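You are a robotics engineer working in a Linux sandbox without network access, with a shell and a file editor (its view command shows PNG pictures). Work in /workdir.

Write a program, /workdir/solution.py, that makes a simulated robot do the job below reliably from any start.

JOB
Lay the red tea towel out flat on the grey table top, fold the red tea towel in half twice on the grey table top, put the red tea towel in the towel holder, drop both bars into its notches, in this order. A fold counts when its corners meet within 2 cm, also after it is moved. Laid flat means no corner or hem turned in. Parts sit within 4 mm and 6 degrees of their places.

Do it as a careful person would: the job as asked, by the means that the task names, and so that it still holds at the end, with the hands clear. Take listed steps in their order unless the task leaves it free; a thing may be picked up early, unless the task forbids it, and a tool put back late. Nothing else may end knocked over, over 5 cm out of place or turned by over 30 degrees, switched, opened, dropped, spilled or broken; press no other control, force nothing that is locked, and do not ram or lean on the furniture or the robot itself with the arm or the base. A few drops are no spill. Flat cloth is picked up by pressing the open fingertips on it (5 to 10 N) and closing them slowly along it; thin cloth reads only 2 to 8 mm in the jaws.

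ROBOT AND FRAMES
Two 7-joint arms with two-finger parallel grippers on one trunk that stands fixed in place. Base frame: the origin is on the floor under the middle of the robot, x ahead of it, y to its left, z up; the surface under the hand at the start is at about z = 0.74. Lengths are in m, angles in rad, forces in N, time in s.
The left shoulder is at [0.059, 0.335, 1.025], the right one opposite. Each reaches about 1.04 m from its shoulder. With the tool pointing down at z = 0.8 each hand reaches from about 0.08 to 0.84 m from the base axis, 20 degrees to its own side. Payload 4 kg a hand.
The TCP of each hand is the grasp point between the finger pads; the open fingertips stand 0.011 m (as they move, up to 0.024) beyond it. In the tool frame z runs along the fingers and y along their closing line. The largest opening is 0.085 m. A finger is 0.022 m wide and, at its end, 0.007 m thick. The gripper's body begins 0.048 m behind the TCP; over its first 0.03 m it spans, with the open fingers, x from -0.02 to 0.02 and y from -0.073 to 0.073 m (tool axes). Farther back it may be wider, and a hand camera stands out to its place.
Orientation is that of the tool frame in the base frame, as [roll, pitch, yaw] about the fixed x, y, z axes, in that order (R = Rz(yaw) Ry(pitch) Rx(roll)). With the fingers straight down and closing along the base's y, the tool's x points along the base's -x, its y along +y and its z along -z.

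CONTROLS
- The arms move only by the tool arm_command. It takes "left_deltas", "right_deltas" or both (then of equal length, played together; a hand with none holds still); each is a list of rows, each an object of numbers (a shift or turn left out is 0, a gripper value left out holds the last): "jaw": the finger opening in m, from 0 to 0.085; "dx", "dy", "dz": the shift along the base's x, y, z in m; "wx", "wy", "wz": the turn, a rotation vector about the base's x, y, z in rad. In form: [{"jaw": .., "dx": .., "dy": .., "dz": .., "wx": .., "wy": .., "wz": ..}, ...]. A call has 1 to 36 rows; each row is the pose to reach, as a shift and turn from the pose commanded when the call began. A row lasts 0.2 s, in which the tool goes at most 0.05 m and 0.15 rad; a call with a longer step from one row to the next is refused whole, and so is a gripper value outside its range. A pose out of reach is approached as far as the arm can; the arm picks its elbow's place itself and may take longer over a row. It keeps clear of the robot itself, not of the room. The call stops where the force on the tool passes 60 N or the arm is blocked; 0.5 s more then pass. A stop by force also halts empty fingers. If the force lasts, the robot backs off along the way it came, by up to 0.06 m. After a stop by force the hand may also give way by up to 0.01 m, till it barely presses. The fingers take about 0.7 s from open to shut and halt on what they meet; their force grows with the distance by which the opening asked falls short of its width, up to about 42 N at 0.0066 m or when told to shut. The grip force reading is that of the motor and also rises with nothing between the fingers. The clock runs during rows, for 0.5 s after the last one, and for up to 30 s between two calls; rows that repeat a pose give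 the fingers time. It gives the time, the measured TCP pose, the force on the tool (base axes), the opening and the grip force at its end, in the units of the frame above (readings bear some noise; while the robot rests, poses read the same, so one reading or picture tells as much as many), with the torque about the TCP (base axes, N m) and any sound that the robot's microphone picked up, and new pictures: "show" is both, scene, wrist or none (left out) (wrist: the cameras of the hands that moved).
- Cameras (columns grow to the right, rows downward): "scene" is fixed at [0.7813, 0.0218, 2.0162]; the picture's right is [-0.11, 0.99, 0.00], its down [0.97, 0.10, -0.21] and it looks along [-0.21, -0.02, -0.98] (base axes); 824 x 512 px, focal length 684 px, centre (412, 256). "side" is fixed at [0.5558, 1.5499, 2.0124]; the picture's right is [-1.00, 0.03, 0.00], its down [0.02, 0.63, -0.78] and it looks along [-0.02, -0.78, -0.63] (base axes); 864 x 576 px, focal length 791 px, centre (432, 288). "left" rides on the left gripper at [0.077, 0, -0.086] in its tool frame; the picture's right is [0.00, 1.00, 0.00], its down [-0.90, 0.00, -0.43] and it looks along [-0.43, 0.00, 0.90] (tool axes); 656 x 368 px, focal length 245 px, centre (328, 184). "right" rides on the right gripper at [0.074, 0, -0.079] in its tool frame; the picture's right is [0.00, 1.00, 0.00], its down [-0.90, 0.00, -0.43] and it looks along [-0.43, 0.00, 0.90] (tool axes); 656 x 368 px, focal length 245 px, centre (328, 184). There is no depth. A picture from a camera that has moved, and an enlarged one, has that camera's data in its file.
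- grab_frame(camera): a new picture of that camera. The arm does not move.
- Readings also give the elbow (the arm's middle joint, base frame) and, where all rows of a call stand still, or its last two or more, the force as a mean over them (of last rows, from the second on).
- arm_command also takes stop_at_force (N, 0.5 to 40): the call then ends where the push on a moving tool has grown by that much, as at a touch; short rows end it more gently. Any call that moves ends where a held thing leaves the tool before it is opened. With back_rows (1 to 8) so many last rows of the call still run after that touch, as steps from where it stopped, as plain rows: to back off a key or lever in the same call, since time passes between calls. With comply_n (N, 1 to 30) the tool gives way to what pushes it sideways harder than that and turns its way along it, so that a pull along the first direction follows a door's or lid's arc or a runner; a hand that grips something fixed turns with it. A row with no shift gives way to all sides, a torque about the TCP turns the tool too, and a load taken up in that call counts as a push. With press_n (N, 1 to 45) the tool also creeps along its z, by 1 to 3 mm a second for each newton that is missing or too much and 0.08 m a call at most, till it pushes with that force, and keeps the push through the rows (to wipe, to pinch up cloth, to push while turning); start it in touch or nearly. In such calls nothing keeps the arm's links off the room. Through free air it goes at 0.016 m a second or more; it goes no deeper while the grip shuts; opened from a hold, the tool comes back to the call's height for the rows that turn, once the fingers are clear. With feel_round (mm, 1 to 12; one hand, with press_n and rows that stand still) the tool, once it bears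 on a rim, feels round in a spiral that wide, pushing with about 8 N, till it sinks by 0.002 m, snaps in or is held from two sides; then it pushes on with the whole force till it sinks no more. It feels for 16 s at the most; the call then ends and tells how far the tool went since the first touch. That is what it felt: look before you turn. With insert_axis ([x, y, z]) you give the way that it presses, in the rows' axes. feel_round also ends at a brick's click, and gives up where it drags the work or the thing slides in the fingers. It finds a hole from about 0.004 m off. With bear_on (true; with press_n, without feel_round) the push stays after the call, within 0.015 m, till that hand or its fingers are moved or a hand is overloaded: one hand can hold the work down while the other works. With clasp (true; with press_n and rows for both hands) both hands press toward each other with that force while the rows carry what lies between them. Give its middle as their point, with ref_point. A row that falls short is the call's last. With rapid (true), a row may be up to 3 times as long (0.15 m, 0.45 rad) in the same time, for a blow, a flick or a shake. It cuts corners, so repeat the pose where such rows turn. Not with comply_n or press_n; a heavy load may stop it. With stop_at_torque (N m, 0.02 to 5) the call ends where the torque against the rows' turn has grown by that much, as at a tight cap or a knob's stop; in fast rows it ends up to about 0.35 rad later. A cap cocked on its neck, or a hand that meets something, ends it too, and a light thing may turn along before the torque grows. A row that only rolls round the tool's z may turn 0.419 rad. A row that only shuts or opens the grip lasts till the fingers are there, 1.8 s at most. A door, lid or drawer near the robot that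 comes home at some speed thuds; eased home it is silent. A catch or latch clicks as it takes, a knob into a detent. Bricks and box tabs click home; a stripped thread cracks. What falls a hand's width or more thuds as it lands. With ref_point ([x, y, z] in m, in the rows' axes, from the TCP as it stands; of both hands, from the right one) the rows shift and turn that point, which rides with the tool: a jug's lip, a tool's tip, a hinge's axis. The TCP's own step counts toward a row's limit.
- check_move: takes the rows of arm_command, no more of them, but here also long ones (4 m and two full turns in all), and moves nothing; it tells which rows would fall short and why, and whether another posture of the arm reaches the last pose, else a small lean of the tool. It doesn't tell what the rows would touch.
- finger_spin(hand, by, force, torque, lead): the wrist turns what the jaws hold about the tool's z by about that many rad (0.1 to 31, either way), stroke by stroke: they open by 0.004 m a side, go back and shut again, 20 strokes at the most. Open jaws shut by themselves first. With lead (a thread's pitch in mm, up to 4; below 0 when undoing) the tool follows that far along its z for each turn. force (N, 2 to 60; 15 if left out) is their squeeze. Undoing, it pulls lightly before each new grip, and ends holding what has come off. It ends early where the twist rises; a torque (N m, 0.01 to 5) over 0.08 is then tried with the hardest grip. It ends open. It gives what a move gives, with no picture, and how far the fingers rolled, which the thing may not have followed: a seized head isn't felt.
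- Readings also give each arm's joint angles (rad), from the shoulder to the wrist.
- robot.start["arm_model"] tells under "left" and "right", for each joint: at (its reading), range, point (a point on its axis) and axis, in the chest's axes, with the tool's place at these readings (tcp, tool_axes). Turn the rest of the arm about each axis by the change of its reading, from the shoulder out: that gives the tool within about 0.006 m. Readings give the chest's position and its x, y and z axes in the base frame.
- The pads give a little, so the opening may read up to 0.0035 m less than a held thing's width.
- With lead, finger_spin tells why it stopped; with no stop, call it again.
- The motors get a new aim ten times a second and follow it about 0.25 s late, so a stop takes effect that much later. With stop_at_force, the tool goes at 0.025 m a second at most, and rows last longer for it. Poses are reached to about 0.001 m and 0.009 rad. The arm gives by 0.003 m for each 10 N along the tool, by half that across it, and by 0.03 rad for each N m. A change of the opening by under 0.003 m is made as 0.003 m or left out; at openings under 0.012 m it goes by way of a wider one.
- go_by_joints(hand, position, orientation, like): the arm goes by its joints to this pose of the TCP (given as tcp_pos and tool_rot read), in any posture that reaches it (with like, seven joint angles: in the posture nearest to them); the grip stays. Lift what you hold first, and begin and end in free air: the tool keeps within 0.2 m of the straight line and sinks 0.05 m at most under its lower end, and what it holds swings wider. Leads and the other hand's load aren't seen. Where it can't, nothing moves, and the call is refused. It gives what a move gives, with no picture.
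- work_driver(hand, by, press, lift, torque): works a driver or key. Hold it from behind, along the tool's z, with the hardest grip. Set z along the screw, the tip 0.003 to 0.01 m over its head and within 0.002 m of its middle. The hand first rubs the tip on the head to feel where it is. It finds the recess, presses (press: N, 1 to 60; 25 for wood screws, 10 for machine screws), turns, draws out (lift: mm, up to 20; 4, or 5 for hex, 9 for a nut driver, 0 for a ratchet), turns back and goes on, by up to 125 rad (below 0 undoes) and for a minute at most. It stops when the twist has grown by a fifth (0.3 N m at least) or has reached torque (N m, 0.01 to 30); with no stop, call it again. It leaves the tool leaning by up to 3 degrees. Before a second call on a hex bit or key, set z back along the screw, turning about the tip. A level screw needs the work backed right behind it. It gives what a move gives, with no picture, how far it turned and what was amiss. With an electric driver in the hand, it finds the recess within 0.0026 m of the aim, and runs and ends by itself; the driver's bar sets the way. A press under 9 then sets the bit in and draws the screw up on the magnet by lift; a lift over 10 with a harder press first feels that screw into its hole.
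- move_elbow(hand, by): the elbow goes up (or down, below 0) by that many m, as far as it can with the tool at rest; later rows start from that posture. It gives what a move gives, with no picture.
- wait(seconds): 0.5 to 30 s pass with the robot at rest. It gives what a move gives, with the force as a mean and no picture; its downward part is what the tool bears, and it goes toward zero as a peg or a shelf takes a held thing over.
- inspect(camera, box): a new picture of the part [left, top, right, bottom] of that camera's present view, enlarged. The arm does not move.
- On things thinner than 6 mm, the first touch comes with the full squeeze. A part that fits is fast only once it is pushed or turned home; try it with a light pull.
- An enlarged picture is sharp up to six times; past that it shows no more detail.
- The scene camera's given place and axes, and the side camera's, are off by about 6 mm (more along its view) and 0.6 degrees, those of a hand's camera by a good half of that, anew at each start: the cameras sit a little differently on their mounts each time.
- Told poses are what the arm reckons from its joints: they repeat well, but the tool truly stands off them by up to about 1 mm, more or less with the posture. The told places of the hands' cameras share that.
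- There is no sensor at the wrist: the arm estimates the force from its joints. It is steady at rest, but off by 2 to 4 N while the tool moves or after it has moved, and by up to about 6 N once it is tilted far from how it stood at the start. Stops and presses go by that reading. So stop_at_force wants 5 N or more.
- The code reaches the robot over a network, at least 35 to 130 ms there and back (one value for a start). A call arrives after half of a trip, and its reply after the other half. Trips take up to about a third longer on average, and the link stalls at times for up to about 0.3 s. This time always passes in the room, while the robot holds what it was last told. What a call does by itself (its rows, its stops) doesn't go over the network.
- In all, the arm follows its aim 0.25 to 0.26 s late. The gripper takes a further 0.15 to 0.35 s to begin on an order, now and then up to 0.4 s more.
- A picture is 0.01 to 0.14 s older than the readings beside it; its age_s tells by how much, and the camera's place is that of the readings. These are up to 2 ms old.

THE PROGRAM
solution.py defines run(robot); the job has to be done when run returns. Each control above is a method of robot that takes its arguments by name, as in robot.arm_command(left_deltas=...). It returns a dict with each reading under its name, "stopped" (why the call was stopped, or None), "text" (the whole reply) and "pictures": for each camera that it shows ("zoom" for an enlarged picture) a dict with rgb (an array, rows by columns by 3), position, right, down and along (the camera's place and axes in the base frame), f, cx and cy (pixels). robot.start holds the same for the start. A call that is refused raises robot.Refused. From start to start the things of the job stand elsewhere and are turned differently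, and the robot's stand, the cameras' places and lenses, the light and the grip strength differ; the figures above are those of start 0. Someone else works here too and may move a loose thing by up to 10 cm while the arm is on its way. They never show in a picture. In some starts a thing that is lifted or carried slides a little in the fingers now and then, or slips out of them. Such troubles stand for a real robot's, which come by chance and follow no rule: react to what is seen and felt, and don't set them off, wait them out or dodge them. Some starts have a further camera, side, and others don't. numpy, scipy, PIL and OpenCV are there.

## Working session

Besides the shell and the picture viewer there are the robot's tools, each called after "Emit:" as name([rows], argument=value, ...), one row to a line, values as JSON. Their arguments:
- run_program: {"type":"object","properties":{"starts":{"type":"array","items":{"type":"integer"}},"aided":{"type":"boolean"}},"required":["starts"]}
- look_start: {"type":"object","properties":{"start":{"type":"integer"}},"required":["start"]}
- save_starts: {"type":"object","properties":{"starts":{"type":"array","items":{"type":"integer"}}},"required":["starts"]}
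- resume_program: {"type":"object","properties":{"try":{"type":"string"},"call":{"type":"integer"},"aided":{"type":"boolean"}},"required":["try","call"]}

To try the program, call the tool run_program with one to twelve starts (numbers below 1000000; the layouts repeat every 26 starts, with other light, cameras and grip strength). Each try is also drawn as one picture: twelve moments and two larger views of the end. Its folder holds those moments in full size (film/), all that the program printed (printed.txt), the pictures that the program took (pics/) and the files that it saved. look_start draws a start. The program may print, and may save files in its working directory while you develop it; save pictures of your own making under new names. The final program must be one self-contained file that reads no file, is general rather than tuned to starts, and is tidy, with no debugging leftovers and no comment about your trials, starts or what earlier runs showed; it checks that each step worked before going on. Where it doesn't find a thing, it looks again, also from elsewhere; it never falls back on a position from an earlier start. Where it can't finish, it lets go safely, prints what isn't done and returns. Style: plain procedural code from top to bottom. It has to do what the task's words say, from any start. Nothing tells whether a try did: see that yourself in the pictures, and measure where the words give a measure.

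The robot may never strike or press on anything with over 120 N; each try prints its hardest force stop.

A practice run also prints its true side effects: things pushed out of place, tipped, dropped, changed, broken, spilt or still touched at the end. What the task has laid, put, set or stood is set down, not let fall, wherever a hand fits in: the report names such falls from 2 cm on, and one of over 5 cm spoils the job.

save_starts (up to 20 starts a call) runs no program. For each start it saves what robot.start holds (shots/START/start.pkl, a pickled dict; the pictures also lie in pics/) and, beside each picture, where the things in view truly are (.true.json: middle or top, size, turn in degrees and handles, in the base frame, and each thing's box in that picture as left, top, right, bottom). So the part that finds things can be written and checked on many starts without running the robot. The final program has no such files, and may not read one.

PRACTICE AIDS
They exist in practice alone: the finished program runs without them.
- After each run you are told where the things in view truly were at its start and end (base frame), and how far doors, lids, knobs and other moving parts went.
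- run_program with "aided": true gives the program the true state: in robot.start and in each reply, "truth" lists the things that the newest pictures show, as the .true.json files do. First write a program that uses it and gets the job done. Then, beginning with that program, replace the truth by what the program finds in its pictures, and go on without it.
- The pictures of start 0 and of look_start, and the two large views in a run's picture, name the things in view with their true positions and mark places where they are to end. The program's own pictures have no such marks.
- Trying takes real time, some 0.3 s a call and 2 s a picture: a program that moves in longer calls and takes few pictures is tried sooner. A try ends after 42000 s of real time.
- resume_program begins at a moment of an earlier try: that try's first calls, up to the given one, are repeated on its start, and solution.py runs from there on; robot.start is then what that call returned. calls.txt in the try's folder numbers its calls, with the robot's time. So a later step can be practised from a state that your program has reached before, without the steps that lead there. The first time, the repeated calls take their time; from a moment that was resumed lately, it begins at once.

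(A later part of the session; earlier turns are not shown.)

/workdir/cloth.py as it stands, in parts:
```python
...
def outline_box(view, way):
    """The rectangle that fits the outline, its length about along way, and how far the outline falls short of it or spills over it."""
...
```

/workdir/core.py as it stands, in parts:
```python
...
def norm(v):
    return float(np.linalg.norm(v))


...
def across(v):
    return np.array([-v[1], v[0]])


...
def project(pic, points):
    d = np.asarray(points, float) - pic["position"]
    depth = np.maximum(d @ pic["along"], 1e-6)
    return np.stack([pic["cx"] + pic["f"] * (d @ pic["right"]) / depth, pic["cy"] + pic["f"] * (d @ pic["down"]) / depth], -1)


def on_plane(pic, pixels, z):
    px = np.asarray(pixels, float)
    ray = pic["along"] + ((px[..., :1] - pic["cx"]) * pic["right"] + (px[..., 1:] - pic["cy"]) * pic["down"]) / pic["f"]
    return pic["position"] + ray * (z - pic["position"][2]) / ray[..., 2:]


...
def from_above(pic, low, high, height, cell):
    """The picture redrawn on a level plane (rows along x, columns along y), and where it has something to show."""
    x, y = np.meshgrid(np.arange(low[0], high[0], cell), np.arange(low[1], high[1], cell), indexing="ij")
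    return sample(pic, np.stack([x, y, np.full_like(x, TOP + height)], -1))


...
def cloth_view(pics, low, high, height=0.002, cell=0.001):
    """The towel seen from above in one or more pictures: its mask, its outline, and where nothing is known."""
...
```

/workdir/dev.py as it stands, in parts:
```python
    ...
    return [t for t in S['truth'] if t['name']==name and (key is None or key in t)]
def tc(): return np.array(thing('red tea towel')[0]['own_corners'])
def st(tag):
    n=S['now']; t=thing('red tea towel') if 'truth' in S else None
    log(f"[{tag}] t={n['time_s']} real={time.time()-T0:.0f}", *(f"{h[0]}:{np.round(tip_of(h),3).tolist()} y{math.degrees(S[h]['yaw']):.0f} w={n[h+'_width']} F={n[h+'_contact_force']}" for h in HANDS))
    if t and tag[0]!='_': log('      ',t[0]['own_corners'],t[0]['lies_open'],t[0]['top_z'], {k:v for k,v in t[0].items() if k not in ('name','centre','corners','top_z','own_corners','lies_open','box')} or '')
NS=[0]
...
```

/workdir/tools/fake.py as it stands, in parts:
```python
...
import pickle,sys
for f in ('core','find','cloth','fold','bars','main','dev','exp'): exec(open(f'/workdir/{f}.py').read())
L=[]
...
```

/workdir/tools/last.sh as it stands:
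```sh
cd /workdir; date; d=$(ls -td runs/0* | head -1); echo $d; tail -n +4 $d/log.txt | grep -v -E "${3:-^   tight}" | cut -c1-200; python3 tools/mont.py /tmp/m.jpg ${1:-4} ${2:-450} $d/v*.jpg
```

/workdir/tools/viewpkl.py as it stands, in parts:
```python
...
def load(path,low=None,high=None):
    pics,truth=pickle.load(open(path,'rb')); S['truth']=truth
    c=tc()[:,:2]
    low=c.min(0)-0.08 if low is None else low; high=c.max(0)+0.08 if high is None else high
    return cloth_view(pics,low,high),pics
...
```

View /workdir/start0/pics/000_scene.png

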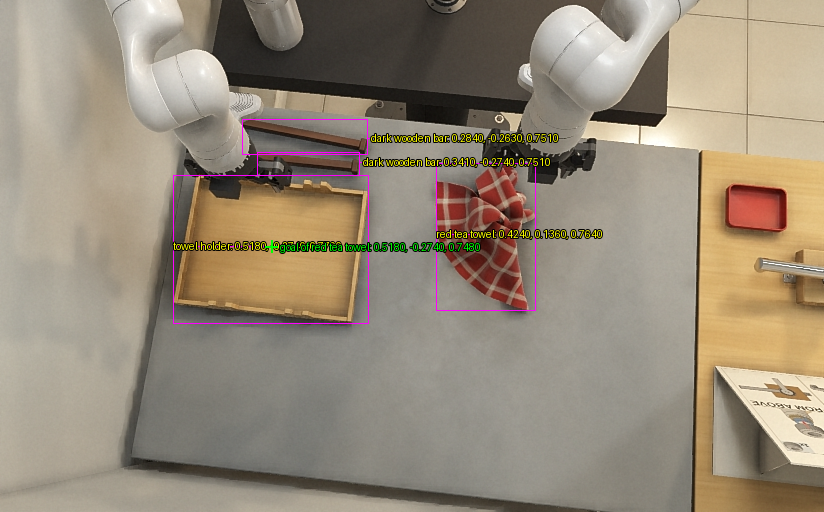

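```bash
cd /workdir; grep -v '^      ' runs/045_start3/log.txt | cut -c1-250 | head -30; python3 - <<'E'
import pickle,numpy as np
T=pickle.load(open('runs/045_start3/joints.pkl','rb'))
for i,(rows,o,n) in enumerate(T[:26]): print(i,n['time_s'],np.round(n['right_tcp_pos'],2).tolist(),np.round(n['right_joint angles'],2).tolist(),list(rows))
s=pickle.load(open('shots/3/start.pkl','rb')); print(s['arm_model']['right']['range'],s['arm_model']['left']['range'])
E
```

```text
edges [0.328, 0.073] [0.329, 0.078]
zone {'near': 0.329, 'front': 0.37, 'far': 1.019, 'left': 0.078, 'right': -0.556, 'middle': -0.239} [0.622, -0.724, 0.0, 0.0] [-0.556, -0.604]
[survey] t=15.3 real=58 l:[0.489, -0.073, 1.101] y90 w=0.0852 F=[-0.5, -0.3, 0.0] r:[0.5, -0.395, 1.104] y270 w=0.0852 F=[0.4, -1.9, 0.8]
spread 0.1759
hems []
   elbow left 0.295 -0.1732 -0.157 2.3 None
[shut] t=32.1 real=228 l:[0.389, 0.1, 0.99] y180 w=0.0852 F=[-0.4, 1.4, -2.1] r:[0.553, -0.281, 0.746] y38 w=0.0079 F=[0.3, 1.6, 8.4]
   off right 0.4544 stopped in row 6 (right hand): the held thing left the tool; []
   off left 0.0004 stopped in row 6 (right hand): the held thing left the tool; []
again: stopped in row 6 (right hand): the held thing left the tool; the commanded pose is now the measured one
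   elbow right 0.497 1.1292 1.101 2.6 None
   elbow right 0.497 1.8557 1.792 5.2 None
   watch right joint 7 -0.5443 wall 0.6943
   tight 0.0293 17 18
   off left 0.0812  ['right hand out of reach, approached as far as the arm can: row 13 (row 13: joint 6, 7 at its end (1 is at the shoulder); short by 0.012 m and 0.14 rad)']
   off right 0.0605  ['right hand out of reach, approached as far as the arm can: row 13 (row 13: joint 6, 7 at its end (1 is at the shoulder); short by 0.012 m and 0.14 rad)']
again: a hand fell short of its goal
   watch right joint 6 -0.0067 wall 0.7422
   elbow right 2.0 2.3358 2.0 0.9 None
   watch right joint 7 -0.5858 wall 0.7012
   off left 0.0656  ['right hand out of reach, approached as far as the arm can: row 1 (row 1: joint 6, 7 at its end (1 is at the shoulder); short by 0.011 m and 0.122 rad)']
   off right 0.0598  ['right hand out of reach, approached as far as the arm can: row 1 (row 1: joint 6, 7 at its end (1 is at the shoulder); short by 0.011 m and 0.122 rad)']
again: a hand fell short of its goal
   watch right joint 7 -0.0075 wall 0.7421
   elbow right 2.002 2.3366 2.002 0.9 None
   watch right joint 7 -0.5861 wall 0.7012
   off left 0.0523  ['right hand out of reach, approached as far as the arm can: row 1 (row 1: joint 6, 7 at its end (1 is at the shoulder); short by 0.011 m and 0.122 rad)']
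   off right 0.0587  ['right hand out of reach, approached as far as the arm can: row 1 (row 1: joint 6, 7 at its end (1 is at the shoulder); short by 0.011 m and 0.122 rad)']
again: a hand fell short of its goal
   watch right joint 7 -0.0101 wall 0.7418
0 7.9 [0.47, -0.4, 1.13] [-0.42, 0.26, -0.33, 1.31, 0.08, 1.58, 1.67] ['left_deltas', 'right_deltas']
1 11.1 [0.49, -0.72, 1.12] [-0.71, 0.68, 0.09, 0.62, -0.06, 1.8, 0.77] ['right_deltas']
2 15.3 [0.5, -0.4, 1.13] [-0.35, 0.34, -0.31, 1.2, 0.1, 1.62, 1.63] ['left_deltas', 'right_deltas']
3 20.6 [0.5, -0.39, 1.13] [-0.35, 0.34, -0.31, 1.2, 0.1, 1.62, 1.63] ['left_deltas']
4 27.2 [0.55, -0.25, 0.88] [0.44, 0.64, 0.46, 1.58, -0.32, 1.0, -2.33] ['right_deltas']
5 28.9 [0.54, -0.26, 0.77] [0.38, 0.79, 0.37, 1.73, -0.41, 0.7, -2.26] ['right_deltas']
6 32.1 [0.55, -0.28, 0.77] [0.32, 0.8, 0.37, 1.68, -0.41, 0.73, -2.22] ['right_deltas']
7 33.9 [0.55, -0.28, 0.96] [0.41, 0.53, 0.5, 1.47, -0.25, 1.21, -2.32] ['right_deltas', 'left_deltas']
8 36.3 [0.55, -0.28, 0.96] [0.41, 0.53, 0.5, 1.47, -0.25, 1.21, -2.32] ['left_deltas', 'right_deltas']
9 44.8 [0.51, -0.36, 1.08] [0.64, 1.0, 2.0, 1.35, -1.03, 2.05, -3.06] ['left_deltas', 'right_deltas']
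10 47.7 [0.51, -0.36, 1.08] [0.64, 1.0, 2.0, 1.35, -1.03, 2.05, -3.06] ['left_deltas', 'right_deltas']
11 49.9 [0.51, -0.36, 1.08] [0.64, 1.0, 2.0, 1.35, -1.03, 2.05, -3.06] ['left_deltas', 'right_deltas']
12 52.2 [0.51, -0.36, 1.08] [0.64, 1.0, 2.0, 1.35, -1.03, 2.05, -3.06] ['left_deltas', 'right_deltas']
13 54.6 [0.51, -0.36, 1.08] [0.64, 1.0, 2.0, 1.36, -1.03, 2.05, -3.06] ['left_deltas', 'right_deltas']
14 57.0 [0.51, -0.36, 1.08] [0.64, 1.0, 2.0, 1.36, -1.03, 2.05, -3.06] ['left_deltas', 'right_deltas']
15 59.5 [0.51, -0.36, 1.08] [0.64, 0.99, 2.0, 1.36, -1.02, 2.05, -3.06] ['left_deltas', 'right_deltas']
16 62.0 [0.51, -0.36, 1.08] [0.64, 0.99, 2.0, 1.36, -1.02, 2.05, -3.06] ['left_deltas', 'right_deltas']
17 64.3 [0.51, -0.37, 1.08] [0.64, 0.99, 2.01, 1.36, -1.02, 2.04, -3.07] ['left_deltas', 'right_deltas']
18 66.8 [0.51, -0.37, 1.08] [0.64, 0.99, 2.01, 1.36, -1.02, 2.04, -3.07] ['left_deltas', 'right_deltas']
19 69.0 [0.51, -0.37, 1.08] [0.64, 0.99, 2.01, 1.37, -1.02, 2.04, -3.07] ['left_deltas', 'right_deltas']
20 71.5 [0.51, -0.37, 1.08] [0.64, 0.99, 2.01, 1.37, -1.02, 2.04, -3.07] ['left_deltas', 'right_deltas']
21 73.7 [0.51, -0.37, 1.08] [0.64, 0.99, 2.01, 1.37, -1.02, 2.04, -3.07] ['left_deltas', 'right_deltas']
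22 76.2 [0.51, -0.37, 1.08] [0.64, 0.99, 2.01, 1.37, -1.02, 2.04, -3.07] ['left_deltas', 'right_deltas']
[[-3.05433, 3.05433], [-2.19911, 2.19911], [-3.05433, 3.05433], [0.03491, 2.53073], [-3.05433, 3.05433], [-2.04204, 2.04204], [-3.05433, 3.05433]] [[-3.05433, 3.05433], [-2.19911, 2.19911], [-3.05433, 3.05433], [0.03491, 2.53073], [-3.05433, 3.05433], [-2.04204, 2.04204], [-3.05433, 3.05433]]
```

```bash
cd /workdir; cat > tools/corners.py <<'E'
import sys,glob,pickle
for f in ('core','find','cloth','dev'): exec(open(f'/workdir/{f}.py').read())
rows=[]
for r in sys.argv[1:]:
    for f in sorted(glob.glob(f'runs/{r}/v*_measure.pkl'))[::-1]:
        pics,truth=pickle.load(open(f,'rb')); t=[x for x in truth if x['name']=='red tea towel'][0]
        if t['lies_open']<0.9: continue
        c=np.array(t['own_corners']); row=[]
        for i,p in enumerate(c):
            pic=pics[2] if p[1]>c[:,1].mean() else pics[3]
            rgb,sh=from_above(pic,p[:2]-0.06,p[:2]+0.06,0.002,0.0005); im=np.ascontiguousarray(np.clip(rgb,0,255).astype(np.uint8))
            q=on_plane(pic,project(pic,p),0.742); cv2.circle(im,tuple(int(x) for x in ((q[:2]-p[:2]+0.06)/0.0005)[::-1]),3,(0,255,255),1)
            cv2.putText(im,f"{r[:3]}_{r[9:]} c{i} {'F' if p[0]>c[:,0].mean() else 'n'} z{(p[2]-.741)*1000:.0f}",(2,14),0,0.45,(255,255,0),1); row.append(im[:240,:240])
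        print(r,'d02 %.3f d13 %.3f'%(norm(c[0]-c[2]),norm(c[1]-c[3])),t['lies_open'])
        rows.append(np.hstack(row)); break
if len(rows)%2: rows.append(rows[0]*0)
cv2.imwrite('/tmp/m.jpg',np.vstack([np.hstack(rows[i:i+2]) for i in range(0,len(rows),2)])[...,::-1])
E
python3 tools/corners.py 030_start13 030_start18 030_start3 030_start7 030_start9 028_start11 028_start7 024_start4 024_start9 024_start3
```

```text
030_start13 d02 0.603 d13 0.591 0.98
030_start18 d02 0.605 d13 0.595 0.99
030_start3 d02 0.598 d13 0.588 0.99
030_start7 d02 0.603 d13 0.582 0.98
030_start9 d02 0.604 d13 0.596 0.98
028_start11 d02 0.604 d13 0.582 0.99
028_start7 d02 0.602 d13 0.579 0.99
024_start4 d02 0.595 d13 0.594 0.99
024_start9 d02 0.603 d13 0.582 0.99
024_start3 d02 0.597 d13 0.580 0.99
```

View /tmp/m.jpg

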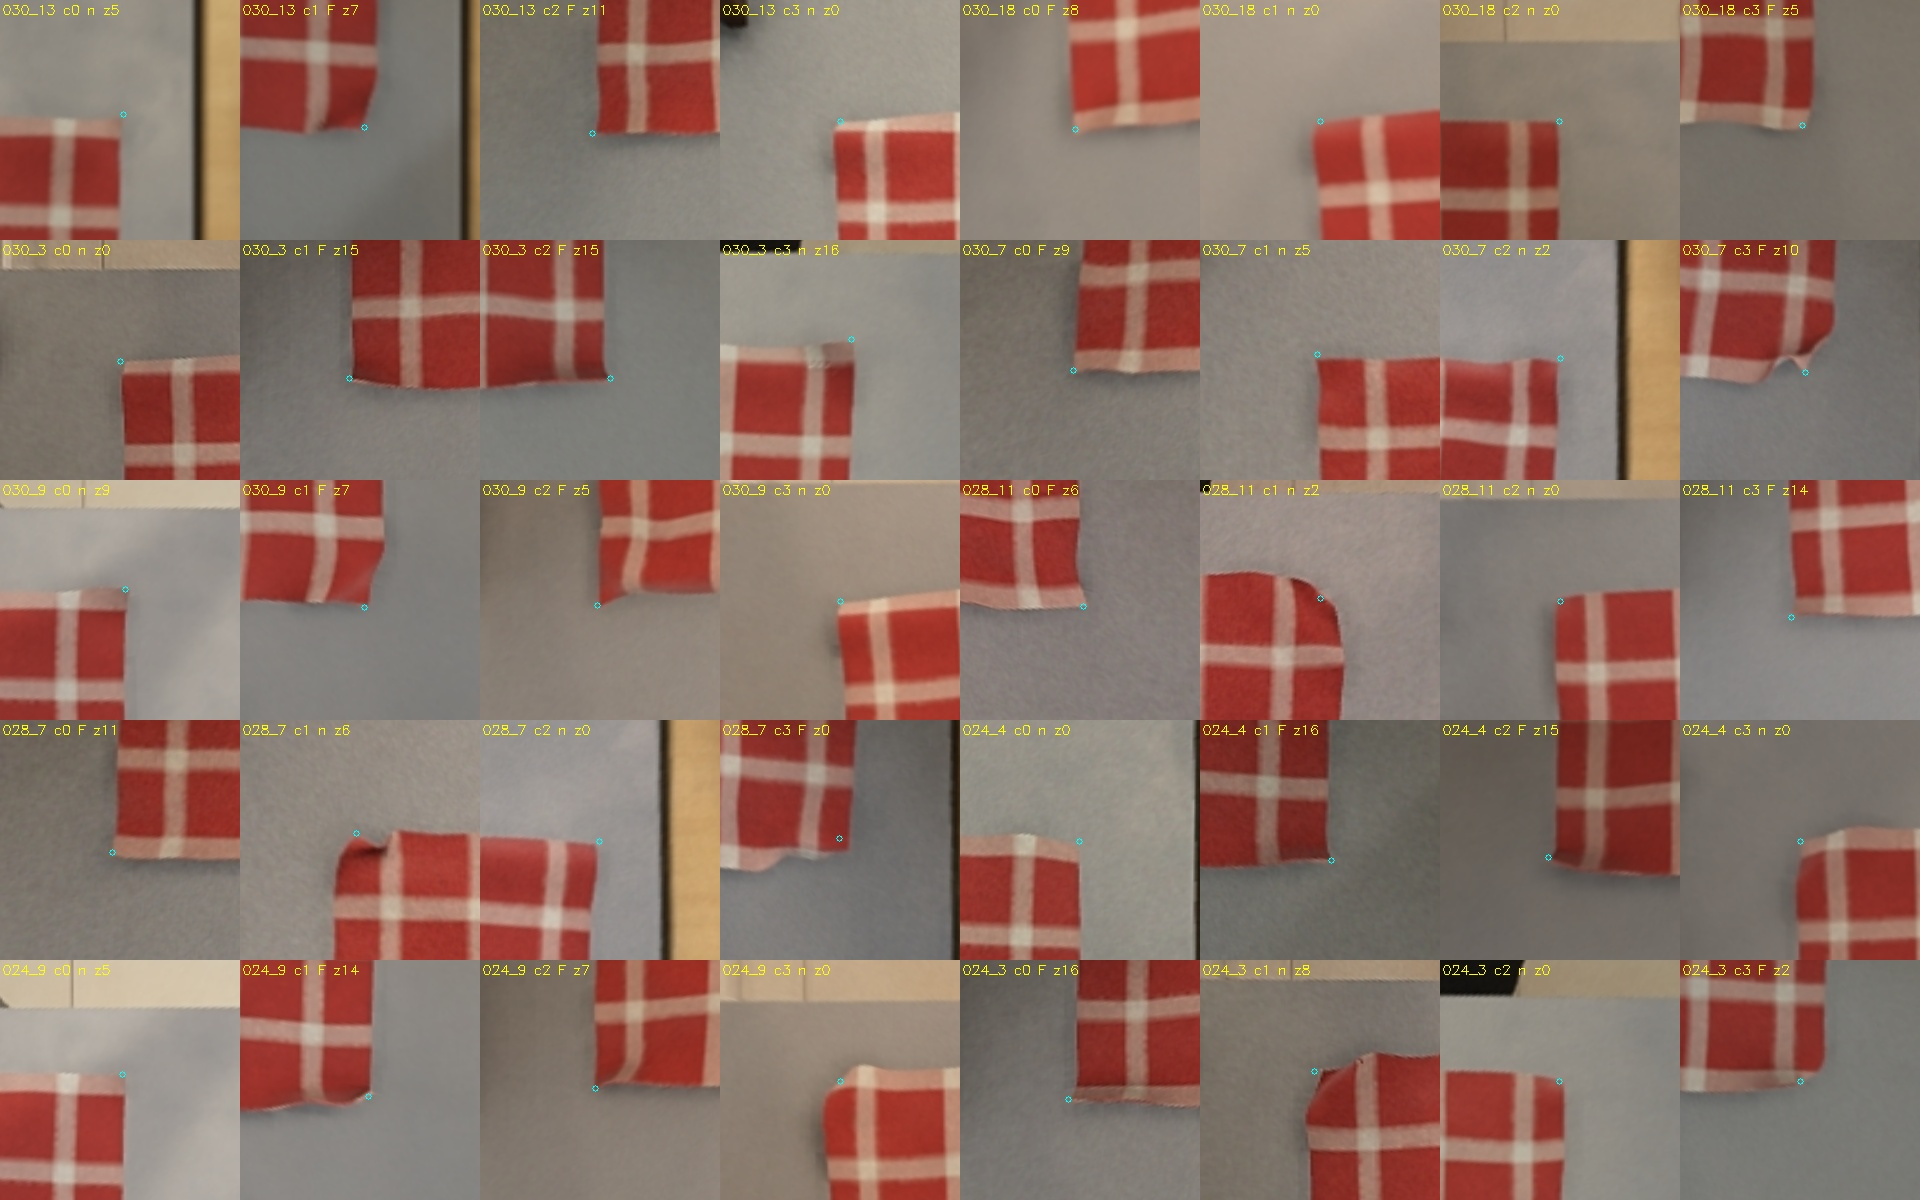

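```bash
cd /workdir; cat > tools/damage.py <<'E'
import sys,ast,re,glob,numpy as np
for r in sorted(sum([glob.glob(f'runs/{a}_start*') for a in sys.argv[1:]],[])):
    L=open(r+'/log.txt').read().split('\n'); out=[]; last={}
    for k,l in enumerate(L):
        if l.startswith('FLAT'): break
        if not l.startswith('[') or not L[k+1].strip().startswith('[['): continue
        s=L[k+1].strip(); c=np.array(ast.literal_eval(s[:s.index(']]')+2])); op=float(s[s.index(']]')+2:].split()[0])
        if l.startswith('[shut'):
            t=''
            for h,p,w in re.findall(r'([lr]):(\[[^\]]*\]) y-?\d+ w=([0-9.]+)',l):
                p=np.array(eval(p)); w=float(w)
                if w<0.012 and p[2]<0.753 and np.linalg.norm(p-last.get(h,0))>0.001:
                    d=np.linalg.norm(c-p,axis=1); i=d.argmin(); t+=f"{'c%d'%i if d[i]<0.05 else '--'}:{w*1e4:.0f}/z{(c[i][2]-.741)*1000:.0f} "
                last[h]=p
            out.append('('+t.strip()+')')
        if l.startswith('[survey') and op>0.93: out.append('<%.0f,%.0f>'%(609.5-1000*np.linalg.norm(c[0]-c[2]),609.5-1000*np.linalg.norm(c[1]-c[3])))
    print(r[5:],' '.join(out))
E
python3 tools/damage.py 024 028 030 045
```

```text
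024_start0 (c3:26/z20) (c1:20/z1) (c0:17/z5) (c2:17/z0) (c0:63/z24) (c3:23/z2) (c2:17/z0) (c0:20/z14) (c1:23/z16) <16,39> (c2:40/z19 c1:33/z29) (c0:20/z4) (c2:43/z9) (c3:23/z1) (c2:23/z19 c1:59/z23)
024_start13 (c2:21/z43) (c0:15/z1) (c1:21/z15) (c0:27/z10 c3:39/z1) <5,14>
024_start18 (c2:17/z0) (c0:24/z1) (c1:24/z0) <18,89> <18,89> (c3:24/z1 c0:24/z10) <6,16>
024_start3 (--:48/z2) (c3:19/z1) (c1:24/z7) (c2:19/z0) (c3:24/z15 c0:24/z0) <13,30>
024_start4 (c2:25/z14) (c0:20/z5) (c3:25/z0) <10,39> <10,39> (c1:25/z1 c2:25/z1) <15,15>
024_start9 (c3:29/z0) (c1:29/z11) (c2:14/z2) (c2:22/z0) (c0:14/z0) (c3:22/z3) (c1:29/z1 c2:25/z3) <7,27>
028_start11 (c2:20/z0) (c0:20/z12) (c1:28/z0) (c0:20/z0 c3:0/z0) (c0:32/z5 c3:40/z1) <5,27>
028_start13 (c2:75/z41) (--:21/z51) (c0:21/z14) (--:39/z20) (c0:36/z0) (--:39/z0) (c1:24/z1) (c3:12/z11 c0:27/z3) (c3:24/z11) (c1:27/z2) (c0:21/z25)
028_start18 (c2:20/z9) (c0:17/z8) (c3:24/z7) <16,46> <16,46> (--:24/z16 --:24/z4) <10,20>
028_start4 (c2:81/z10) (c0:20/z0) (c1:20/z0) <10,97> <10,97> (c0:73/z0 --:76/z3) (c0:28/z12 --:76/z4) (c0:20/z3) (c2:20/z19) (c3:25/z7)
028_start7 (c3:24/z5) (c1:24/z6) (c0:20/z4) (c2:68/z11 c1:24/z8) <15,60> (c3:28/z6 c0:24/z2) <7,31>
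028_start9 (c3:29/z0) (c1:29/z0) (c2:22/z0) (c0:25/z0 c3:0/z0) (c0:22/z10 c3:29/z0) <4,18>
030_start13 (c2:21/z43) (c0:21/z1) (c1:27/z15) (c0:48/z8 c3:48/z0) <3,23> (c1:24/z13 c2:24/z0) <6,18>
030_start18 (c2:20/z9) (c0:17/z9) (c3:24/z1) (c2:24/z0 c1:24/z2) <4,24> (c3:24/z14 c0:24/z8) <5,15>
030_start3 (--:84/z2) (c3:19/z0) (c1:24/z1) (c2:19/z0) (c3:24/z26 c0:24/z0) <8,12> (c2:24/z1 c1:24/z0) <11,22>
030_start4 (c2:17/z14) (c0:17/z2) (c3:28/z1) (c3:28/z18) (c3:25/z16) (c3:28/z7) (c1:25/z0) (c2:17/z11) (c0:25/z0 c3:67/z1) (c0:0/z7) (c0:36/z6) (c0:28/z9) (c2:20/z0) (c2:20/z10)
030_start7 (c3:24/z9) (c1:28/z27) (c0:16/z2) (c0:28/z13) (c2:28/z0 c1:16/z0) (c2:28/z2 c1:28/z3) <16,34> (c3:24/z13 c0:88/z8) <6,27>
030_start9 (c3:25/z0) (c1:25/z1) (c2:25/z1) (c0:65/z3 c3:47/z0) <9,25> (c1:25/z16 c2:25/z9) <6,14>
045_start0 (c3:83/z24) (c1:23/z1) (c0:20/z0) (c2:20/z25) (c0:36/z2) (c1:23/z21) (c3:50/z0 c0:36/z27) (c2:23/z0 c1:53/z21) <10,17>
045_start15 (c2:21/z10) (c0:21/z1) (c1:21/z3) <19,38> <19,38> (c0:23/z1 c3:23/z0) <9,12> (c1:83/z0 c2:23/z0) (c2:23/z30) (c0:21/z0) (c3:21/z27) (c2:23/z18 c1:23/z15) <6,15> (c3:68/z9 c0:73/z9) <10,29> (c3:23/z29 c0:29/z13)
045_start18 (c2:17/z0) (c0:24/z1) (c1:24/z0) <18,83> <18,83> (c3:27/z0 c0:27/z9) <6,15> (c2:27/z14 c1:27/z0) <1,33>
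045_start3 (--:79/z0)
045_start4 (c2:17/z14) (c0:17/z2) (c2:17/z1) (c0:17/z2) (c0:17/z11) (c2:20/z13) (c1:25/z6) <20,42> <20,42> (c3:28/z9 c0:28/z1) <13,16> (c2:73/z11 c1:25/z-1) <3,21>
045_start7 (c3:24/z4) (c1:24/z1) (c0:16/z9) (c0:28/z8) (c2:24/z0 c1:20/z18) <11,21> (c3:36/z15 c0:28/z17) <5,23>
```

```bash
cd /workdir; cat > tools/flatfit.py <<'E'
import sys,glob,pickle
for f in ('core','find','cloth','dev'): exec(open(f'/workdir/{f}.py').read())
def log(*a): pass
for r in sorted(sum([glob.glob(f'runs/{a}_start*') for a in sys.argv[1:]],[])):
    for f in sorted(glob.glob(f'{r}/v*_measure.pkl')):
        pics,truth=pickle.load(open(f,'rb')); t=[x for x in truth if x['name']=='red tea towel'][0]
        if t['lies_open']<0.9: continue
        c=np.array(t['own_corners']); m=c.mean(0)[:2]; v=cloth_view(pics,m-0.35,m+0.35,0.002); b=outline_box(v,[0,1.]); A=np.array([b['way'],across(b['way'])]).T
        own=(v['outline']-b['middle'])@A; s=''
        for i,p in enumerate(c):
            q=(p[:2]-b['middle'])@A; k=np.sign(q)*[b['length']/2,b['breadth']/2]
            s+=f" c{i}{'F' if q[1]<0 else 'n'} b{1000*np.linalg.norm(own-k,axis=1).min():2.0f} [{(abs(k[0])-abs(q[0]))*1000:2.0f},{(abs(k[1])-abs(q[1]))*1000:2.0f},{(p[2]-.741)*1000:2.0f}]"
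        print(r[5:].ljust(12),'%.3f %.3f s%.0f/%.0f'%(b['length'],b['breadth'],b['short']*1000,b['spill']*1000),s)
E
python3 tools/flatfit.py 024 028 030 045
```

```text
024_start0   0.477 0.338 s25/16  c0F b 0 [ 2,-9, 8] c1n b 5 [ 6, 8,10] c2n b18 [-15,20, 0] c3F b25 [21,58, 2]
024_start0   0.477 0.352 s18/13  c0n b15 [-13,14, 3] c1F b20 [18,10, 5] c2F b 2 [ 5,-4, 0] c3n b 8 [-3, 8, 0]
024_start13  0.490 0.358 s7/4  c0F b 1 [ 0, 2, 7] c1n b 3 [ 3, 5, 7] c2n b 4 [-0, 3, 0] c3F b 1 [ 3, 5,13]
024_start18  0.485 0.349 s32/12  c0n b13 [-8,17, 7] c1F b38 [48,63, 1] c2F b 4 [ 5,-3, 0] c3n b 3 [ 1, 1, 1]
024_start18  0.495 0.357 s8/6  c0F b 2 [-1, 3, 7] c1n b 9 [ 7, 8, 0] c2n b 4 [ 2, 7, 6] c3F b 5 [ 7, 0,10]
024_start3   0.490 0.359 s8/5  c0F b 1 [ 1,12,16] c1n b11 [ 6,13, 8] c2n b 5 [-1, 7, 0] c3F b10 [16, 4, 2]
024_start4   0.486 0.353 s13/11  c0F b 1 [ 3,-2, 8] c1n b 6 [-0, 5, 0] c2n b 9 [-9,12, 0] c3F b16 [24,14,16]
024_start4   0.493 0.358 s6/5  c0n b 5 [-0, 2, 0] c1F b 3 [ 5,13,16] c2F b 5 [ 5,17,15] c3n b 7 [-1, 7, 0]
024_start9   0.492 0.355 s6/5  c0n b 2 [-2, 4, 5] c1F b 8 [11,14,14] c2F b 1 [ 2, 3, 7] c3n b 8 [ 6, 6, 0]
028_start11  0.493 0.357 s9/6  c0F b 1 [ 1, 1, 6] c1n b13 [ 8,16, 2] c2n b 4 [-1, 6, 0] c3F b 5 [ 9, 6,14]
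028_start18  0.477 0.347 s13/13  c0F b 0 [ 5,-7, 4] c1n b 7 [-2, 9, 0] c2n b11 [-15,14, 0] c3F b16 [30,-4, 5]
028_start18  0.491 0.355 s6/5  c0n b 1 [ 1, 1, 4] c1F b 3 [ 5, 4, 7] c2F b 3 [ 0, 7, 9] c3n b 8 [ 7, 8, 8]
028_start4   0.483 0.345 s33/7  c0n b 7 [-6, 7, 2] c1F b41 [56,60, 1] c2F b 1 [-1,-6, 0] c3n b 8 [-4, 8, 0]
028_start4   0.480 0.337 s34/8  c0n b 1 [-4, 1, 4] c1F b43 [55,60, 1] c2F b 1 [-4,-6, 0] c3n b 5 [ 4, 1, 0]
028_start7   0.483 0.346 s14/12  c0n b15 [-8,16, 0] c1F b16 [30,19,20] c2F b 4 [-1,-4, 9] c3n b 7 [ 8, 4, 9]
028_start7   0.491 0.357 s9/6  c0F b 1 [ 4, 6,11] c1n b 9 [12, 7, 6] c2n b 3 [-4, 2, 0] c3F b10 [ 7,15, 0]
028_start9   0.479 0.335 s23/18  c0n b23 [-19,27, 0] c1F b25 [42,49, 1] c2F b 4 [ 0,-10, 0] c3n b 1 [ 1,-8, 0]
028_start9   0.485 0.331 s23/18  c0n b22 [-12,26, 4] c1F b25 [43,48, 1] c2F b 1 [ 3,-9, 0] c3n b 6 [ 6,-8, 0]
028_start9   0.493 0.357 s6/5  c0F b 0 [ 2,-3, 2] c1n b 9 [ 7, 9, 0] c2n b 2 [ 1, 3, 3] c3F b 2 [ 3, 7,13]
030_start13  0.492 0.355 s7/4  c0n b 1 [-3, 3, 5] c1F b 9 [11, 4, 7] c2F b 1 [ 2, 4,11] c3n b 7 [ 3, 4, 0]
030_start18  0.492 0.357 s8/7  c0F b 2 [ 6, 1, 8] c1n b 4 [ 2, 4, 0] c2n b 5 [-7, 6, 0] c3F b 8 [14,-2, 5]
030_start3   0.491 0.359 s6/5  c0n b 5 [-2, 3, 0] c1F b 4 [ 6,14,15] c2F b 3 [ 3,14,15] c3n b 1 [ 3, 8,16]
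030_start7   0.490 0.354 s11/7  c0F b 2 [ 1,-1, 9] c1n b 4 [-2, 6, 5] c2n b 3 [-1, 3, 2] c3F b16 [17,11,10]
030_start9   0.493 0.353 s8/7  c0n b 1 [ 1, 5, 9] c1F b 8 [15,-2, 7] c2F b 1 [ 1,-1, 5] c3n b 8 [-4, 6, 0]
045_start0   0.495 0.354 s11/4  c0n b 3 [-1, 2, 0] c1F b15 [16, 2, 0] c2F b 1 [ 3,11,14] c3n b 4 [ 1, 2, 0]
045_start18  0.497 0.354 s10/5  c0n b 1 [-2, 1, 5] c1F b14 [23,21,15] c2F b 0 [ 3, 2, 6] c3n b 5 [ 3, 2, 0]
045_start4   0.495 0.352 s6/8  c0n b 6 [-1, 7, 0] c1F b 8 [18, 4,14] c2F b 2 [-4, 3,10] c3n b 3 [ 3,-1, 5]
045_start7   0.494 0.355 s5/4  c0F b 1 [ 3, 2, 7] c1n b 4 [ 8, 6,14] c2n b 5 [-2, 4, 0] c3F b 6 [13, 2, 5]
```

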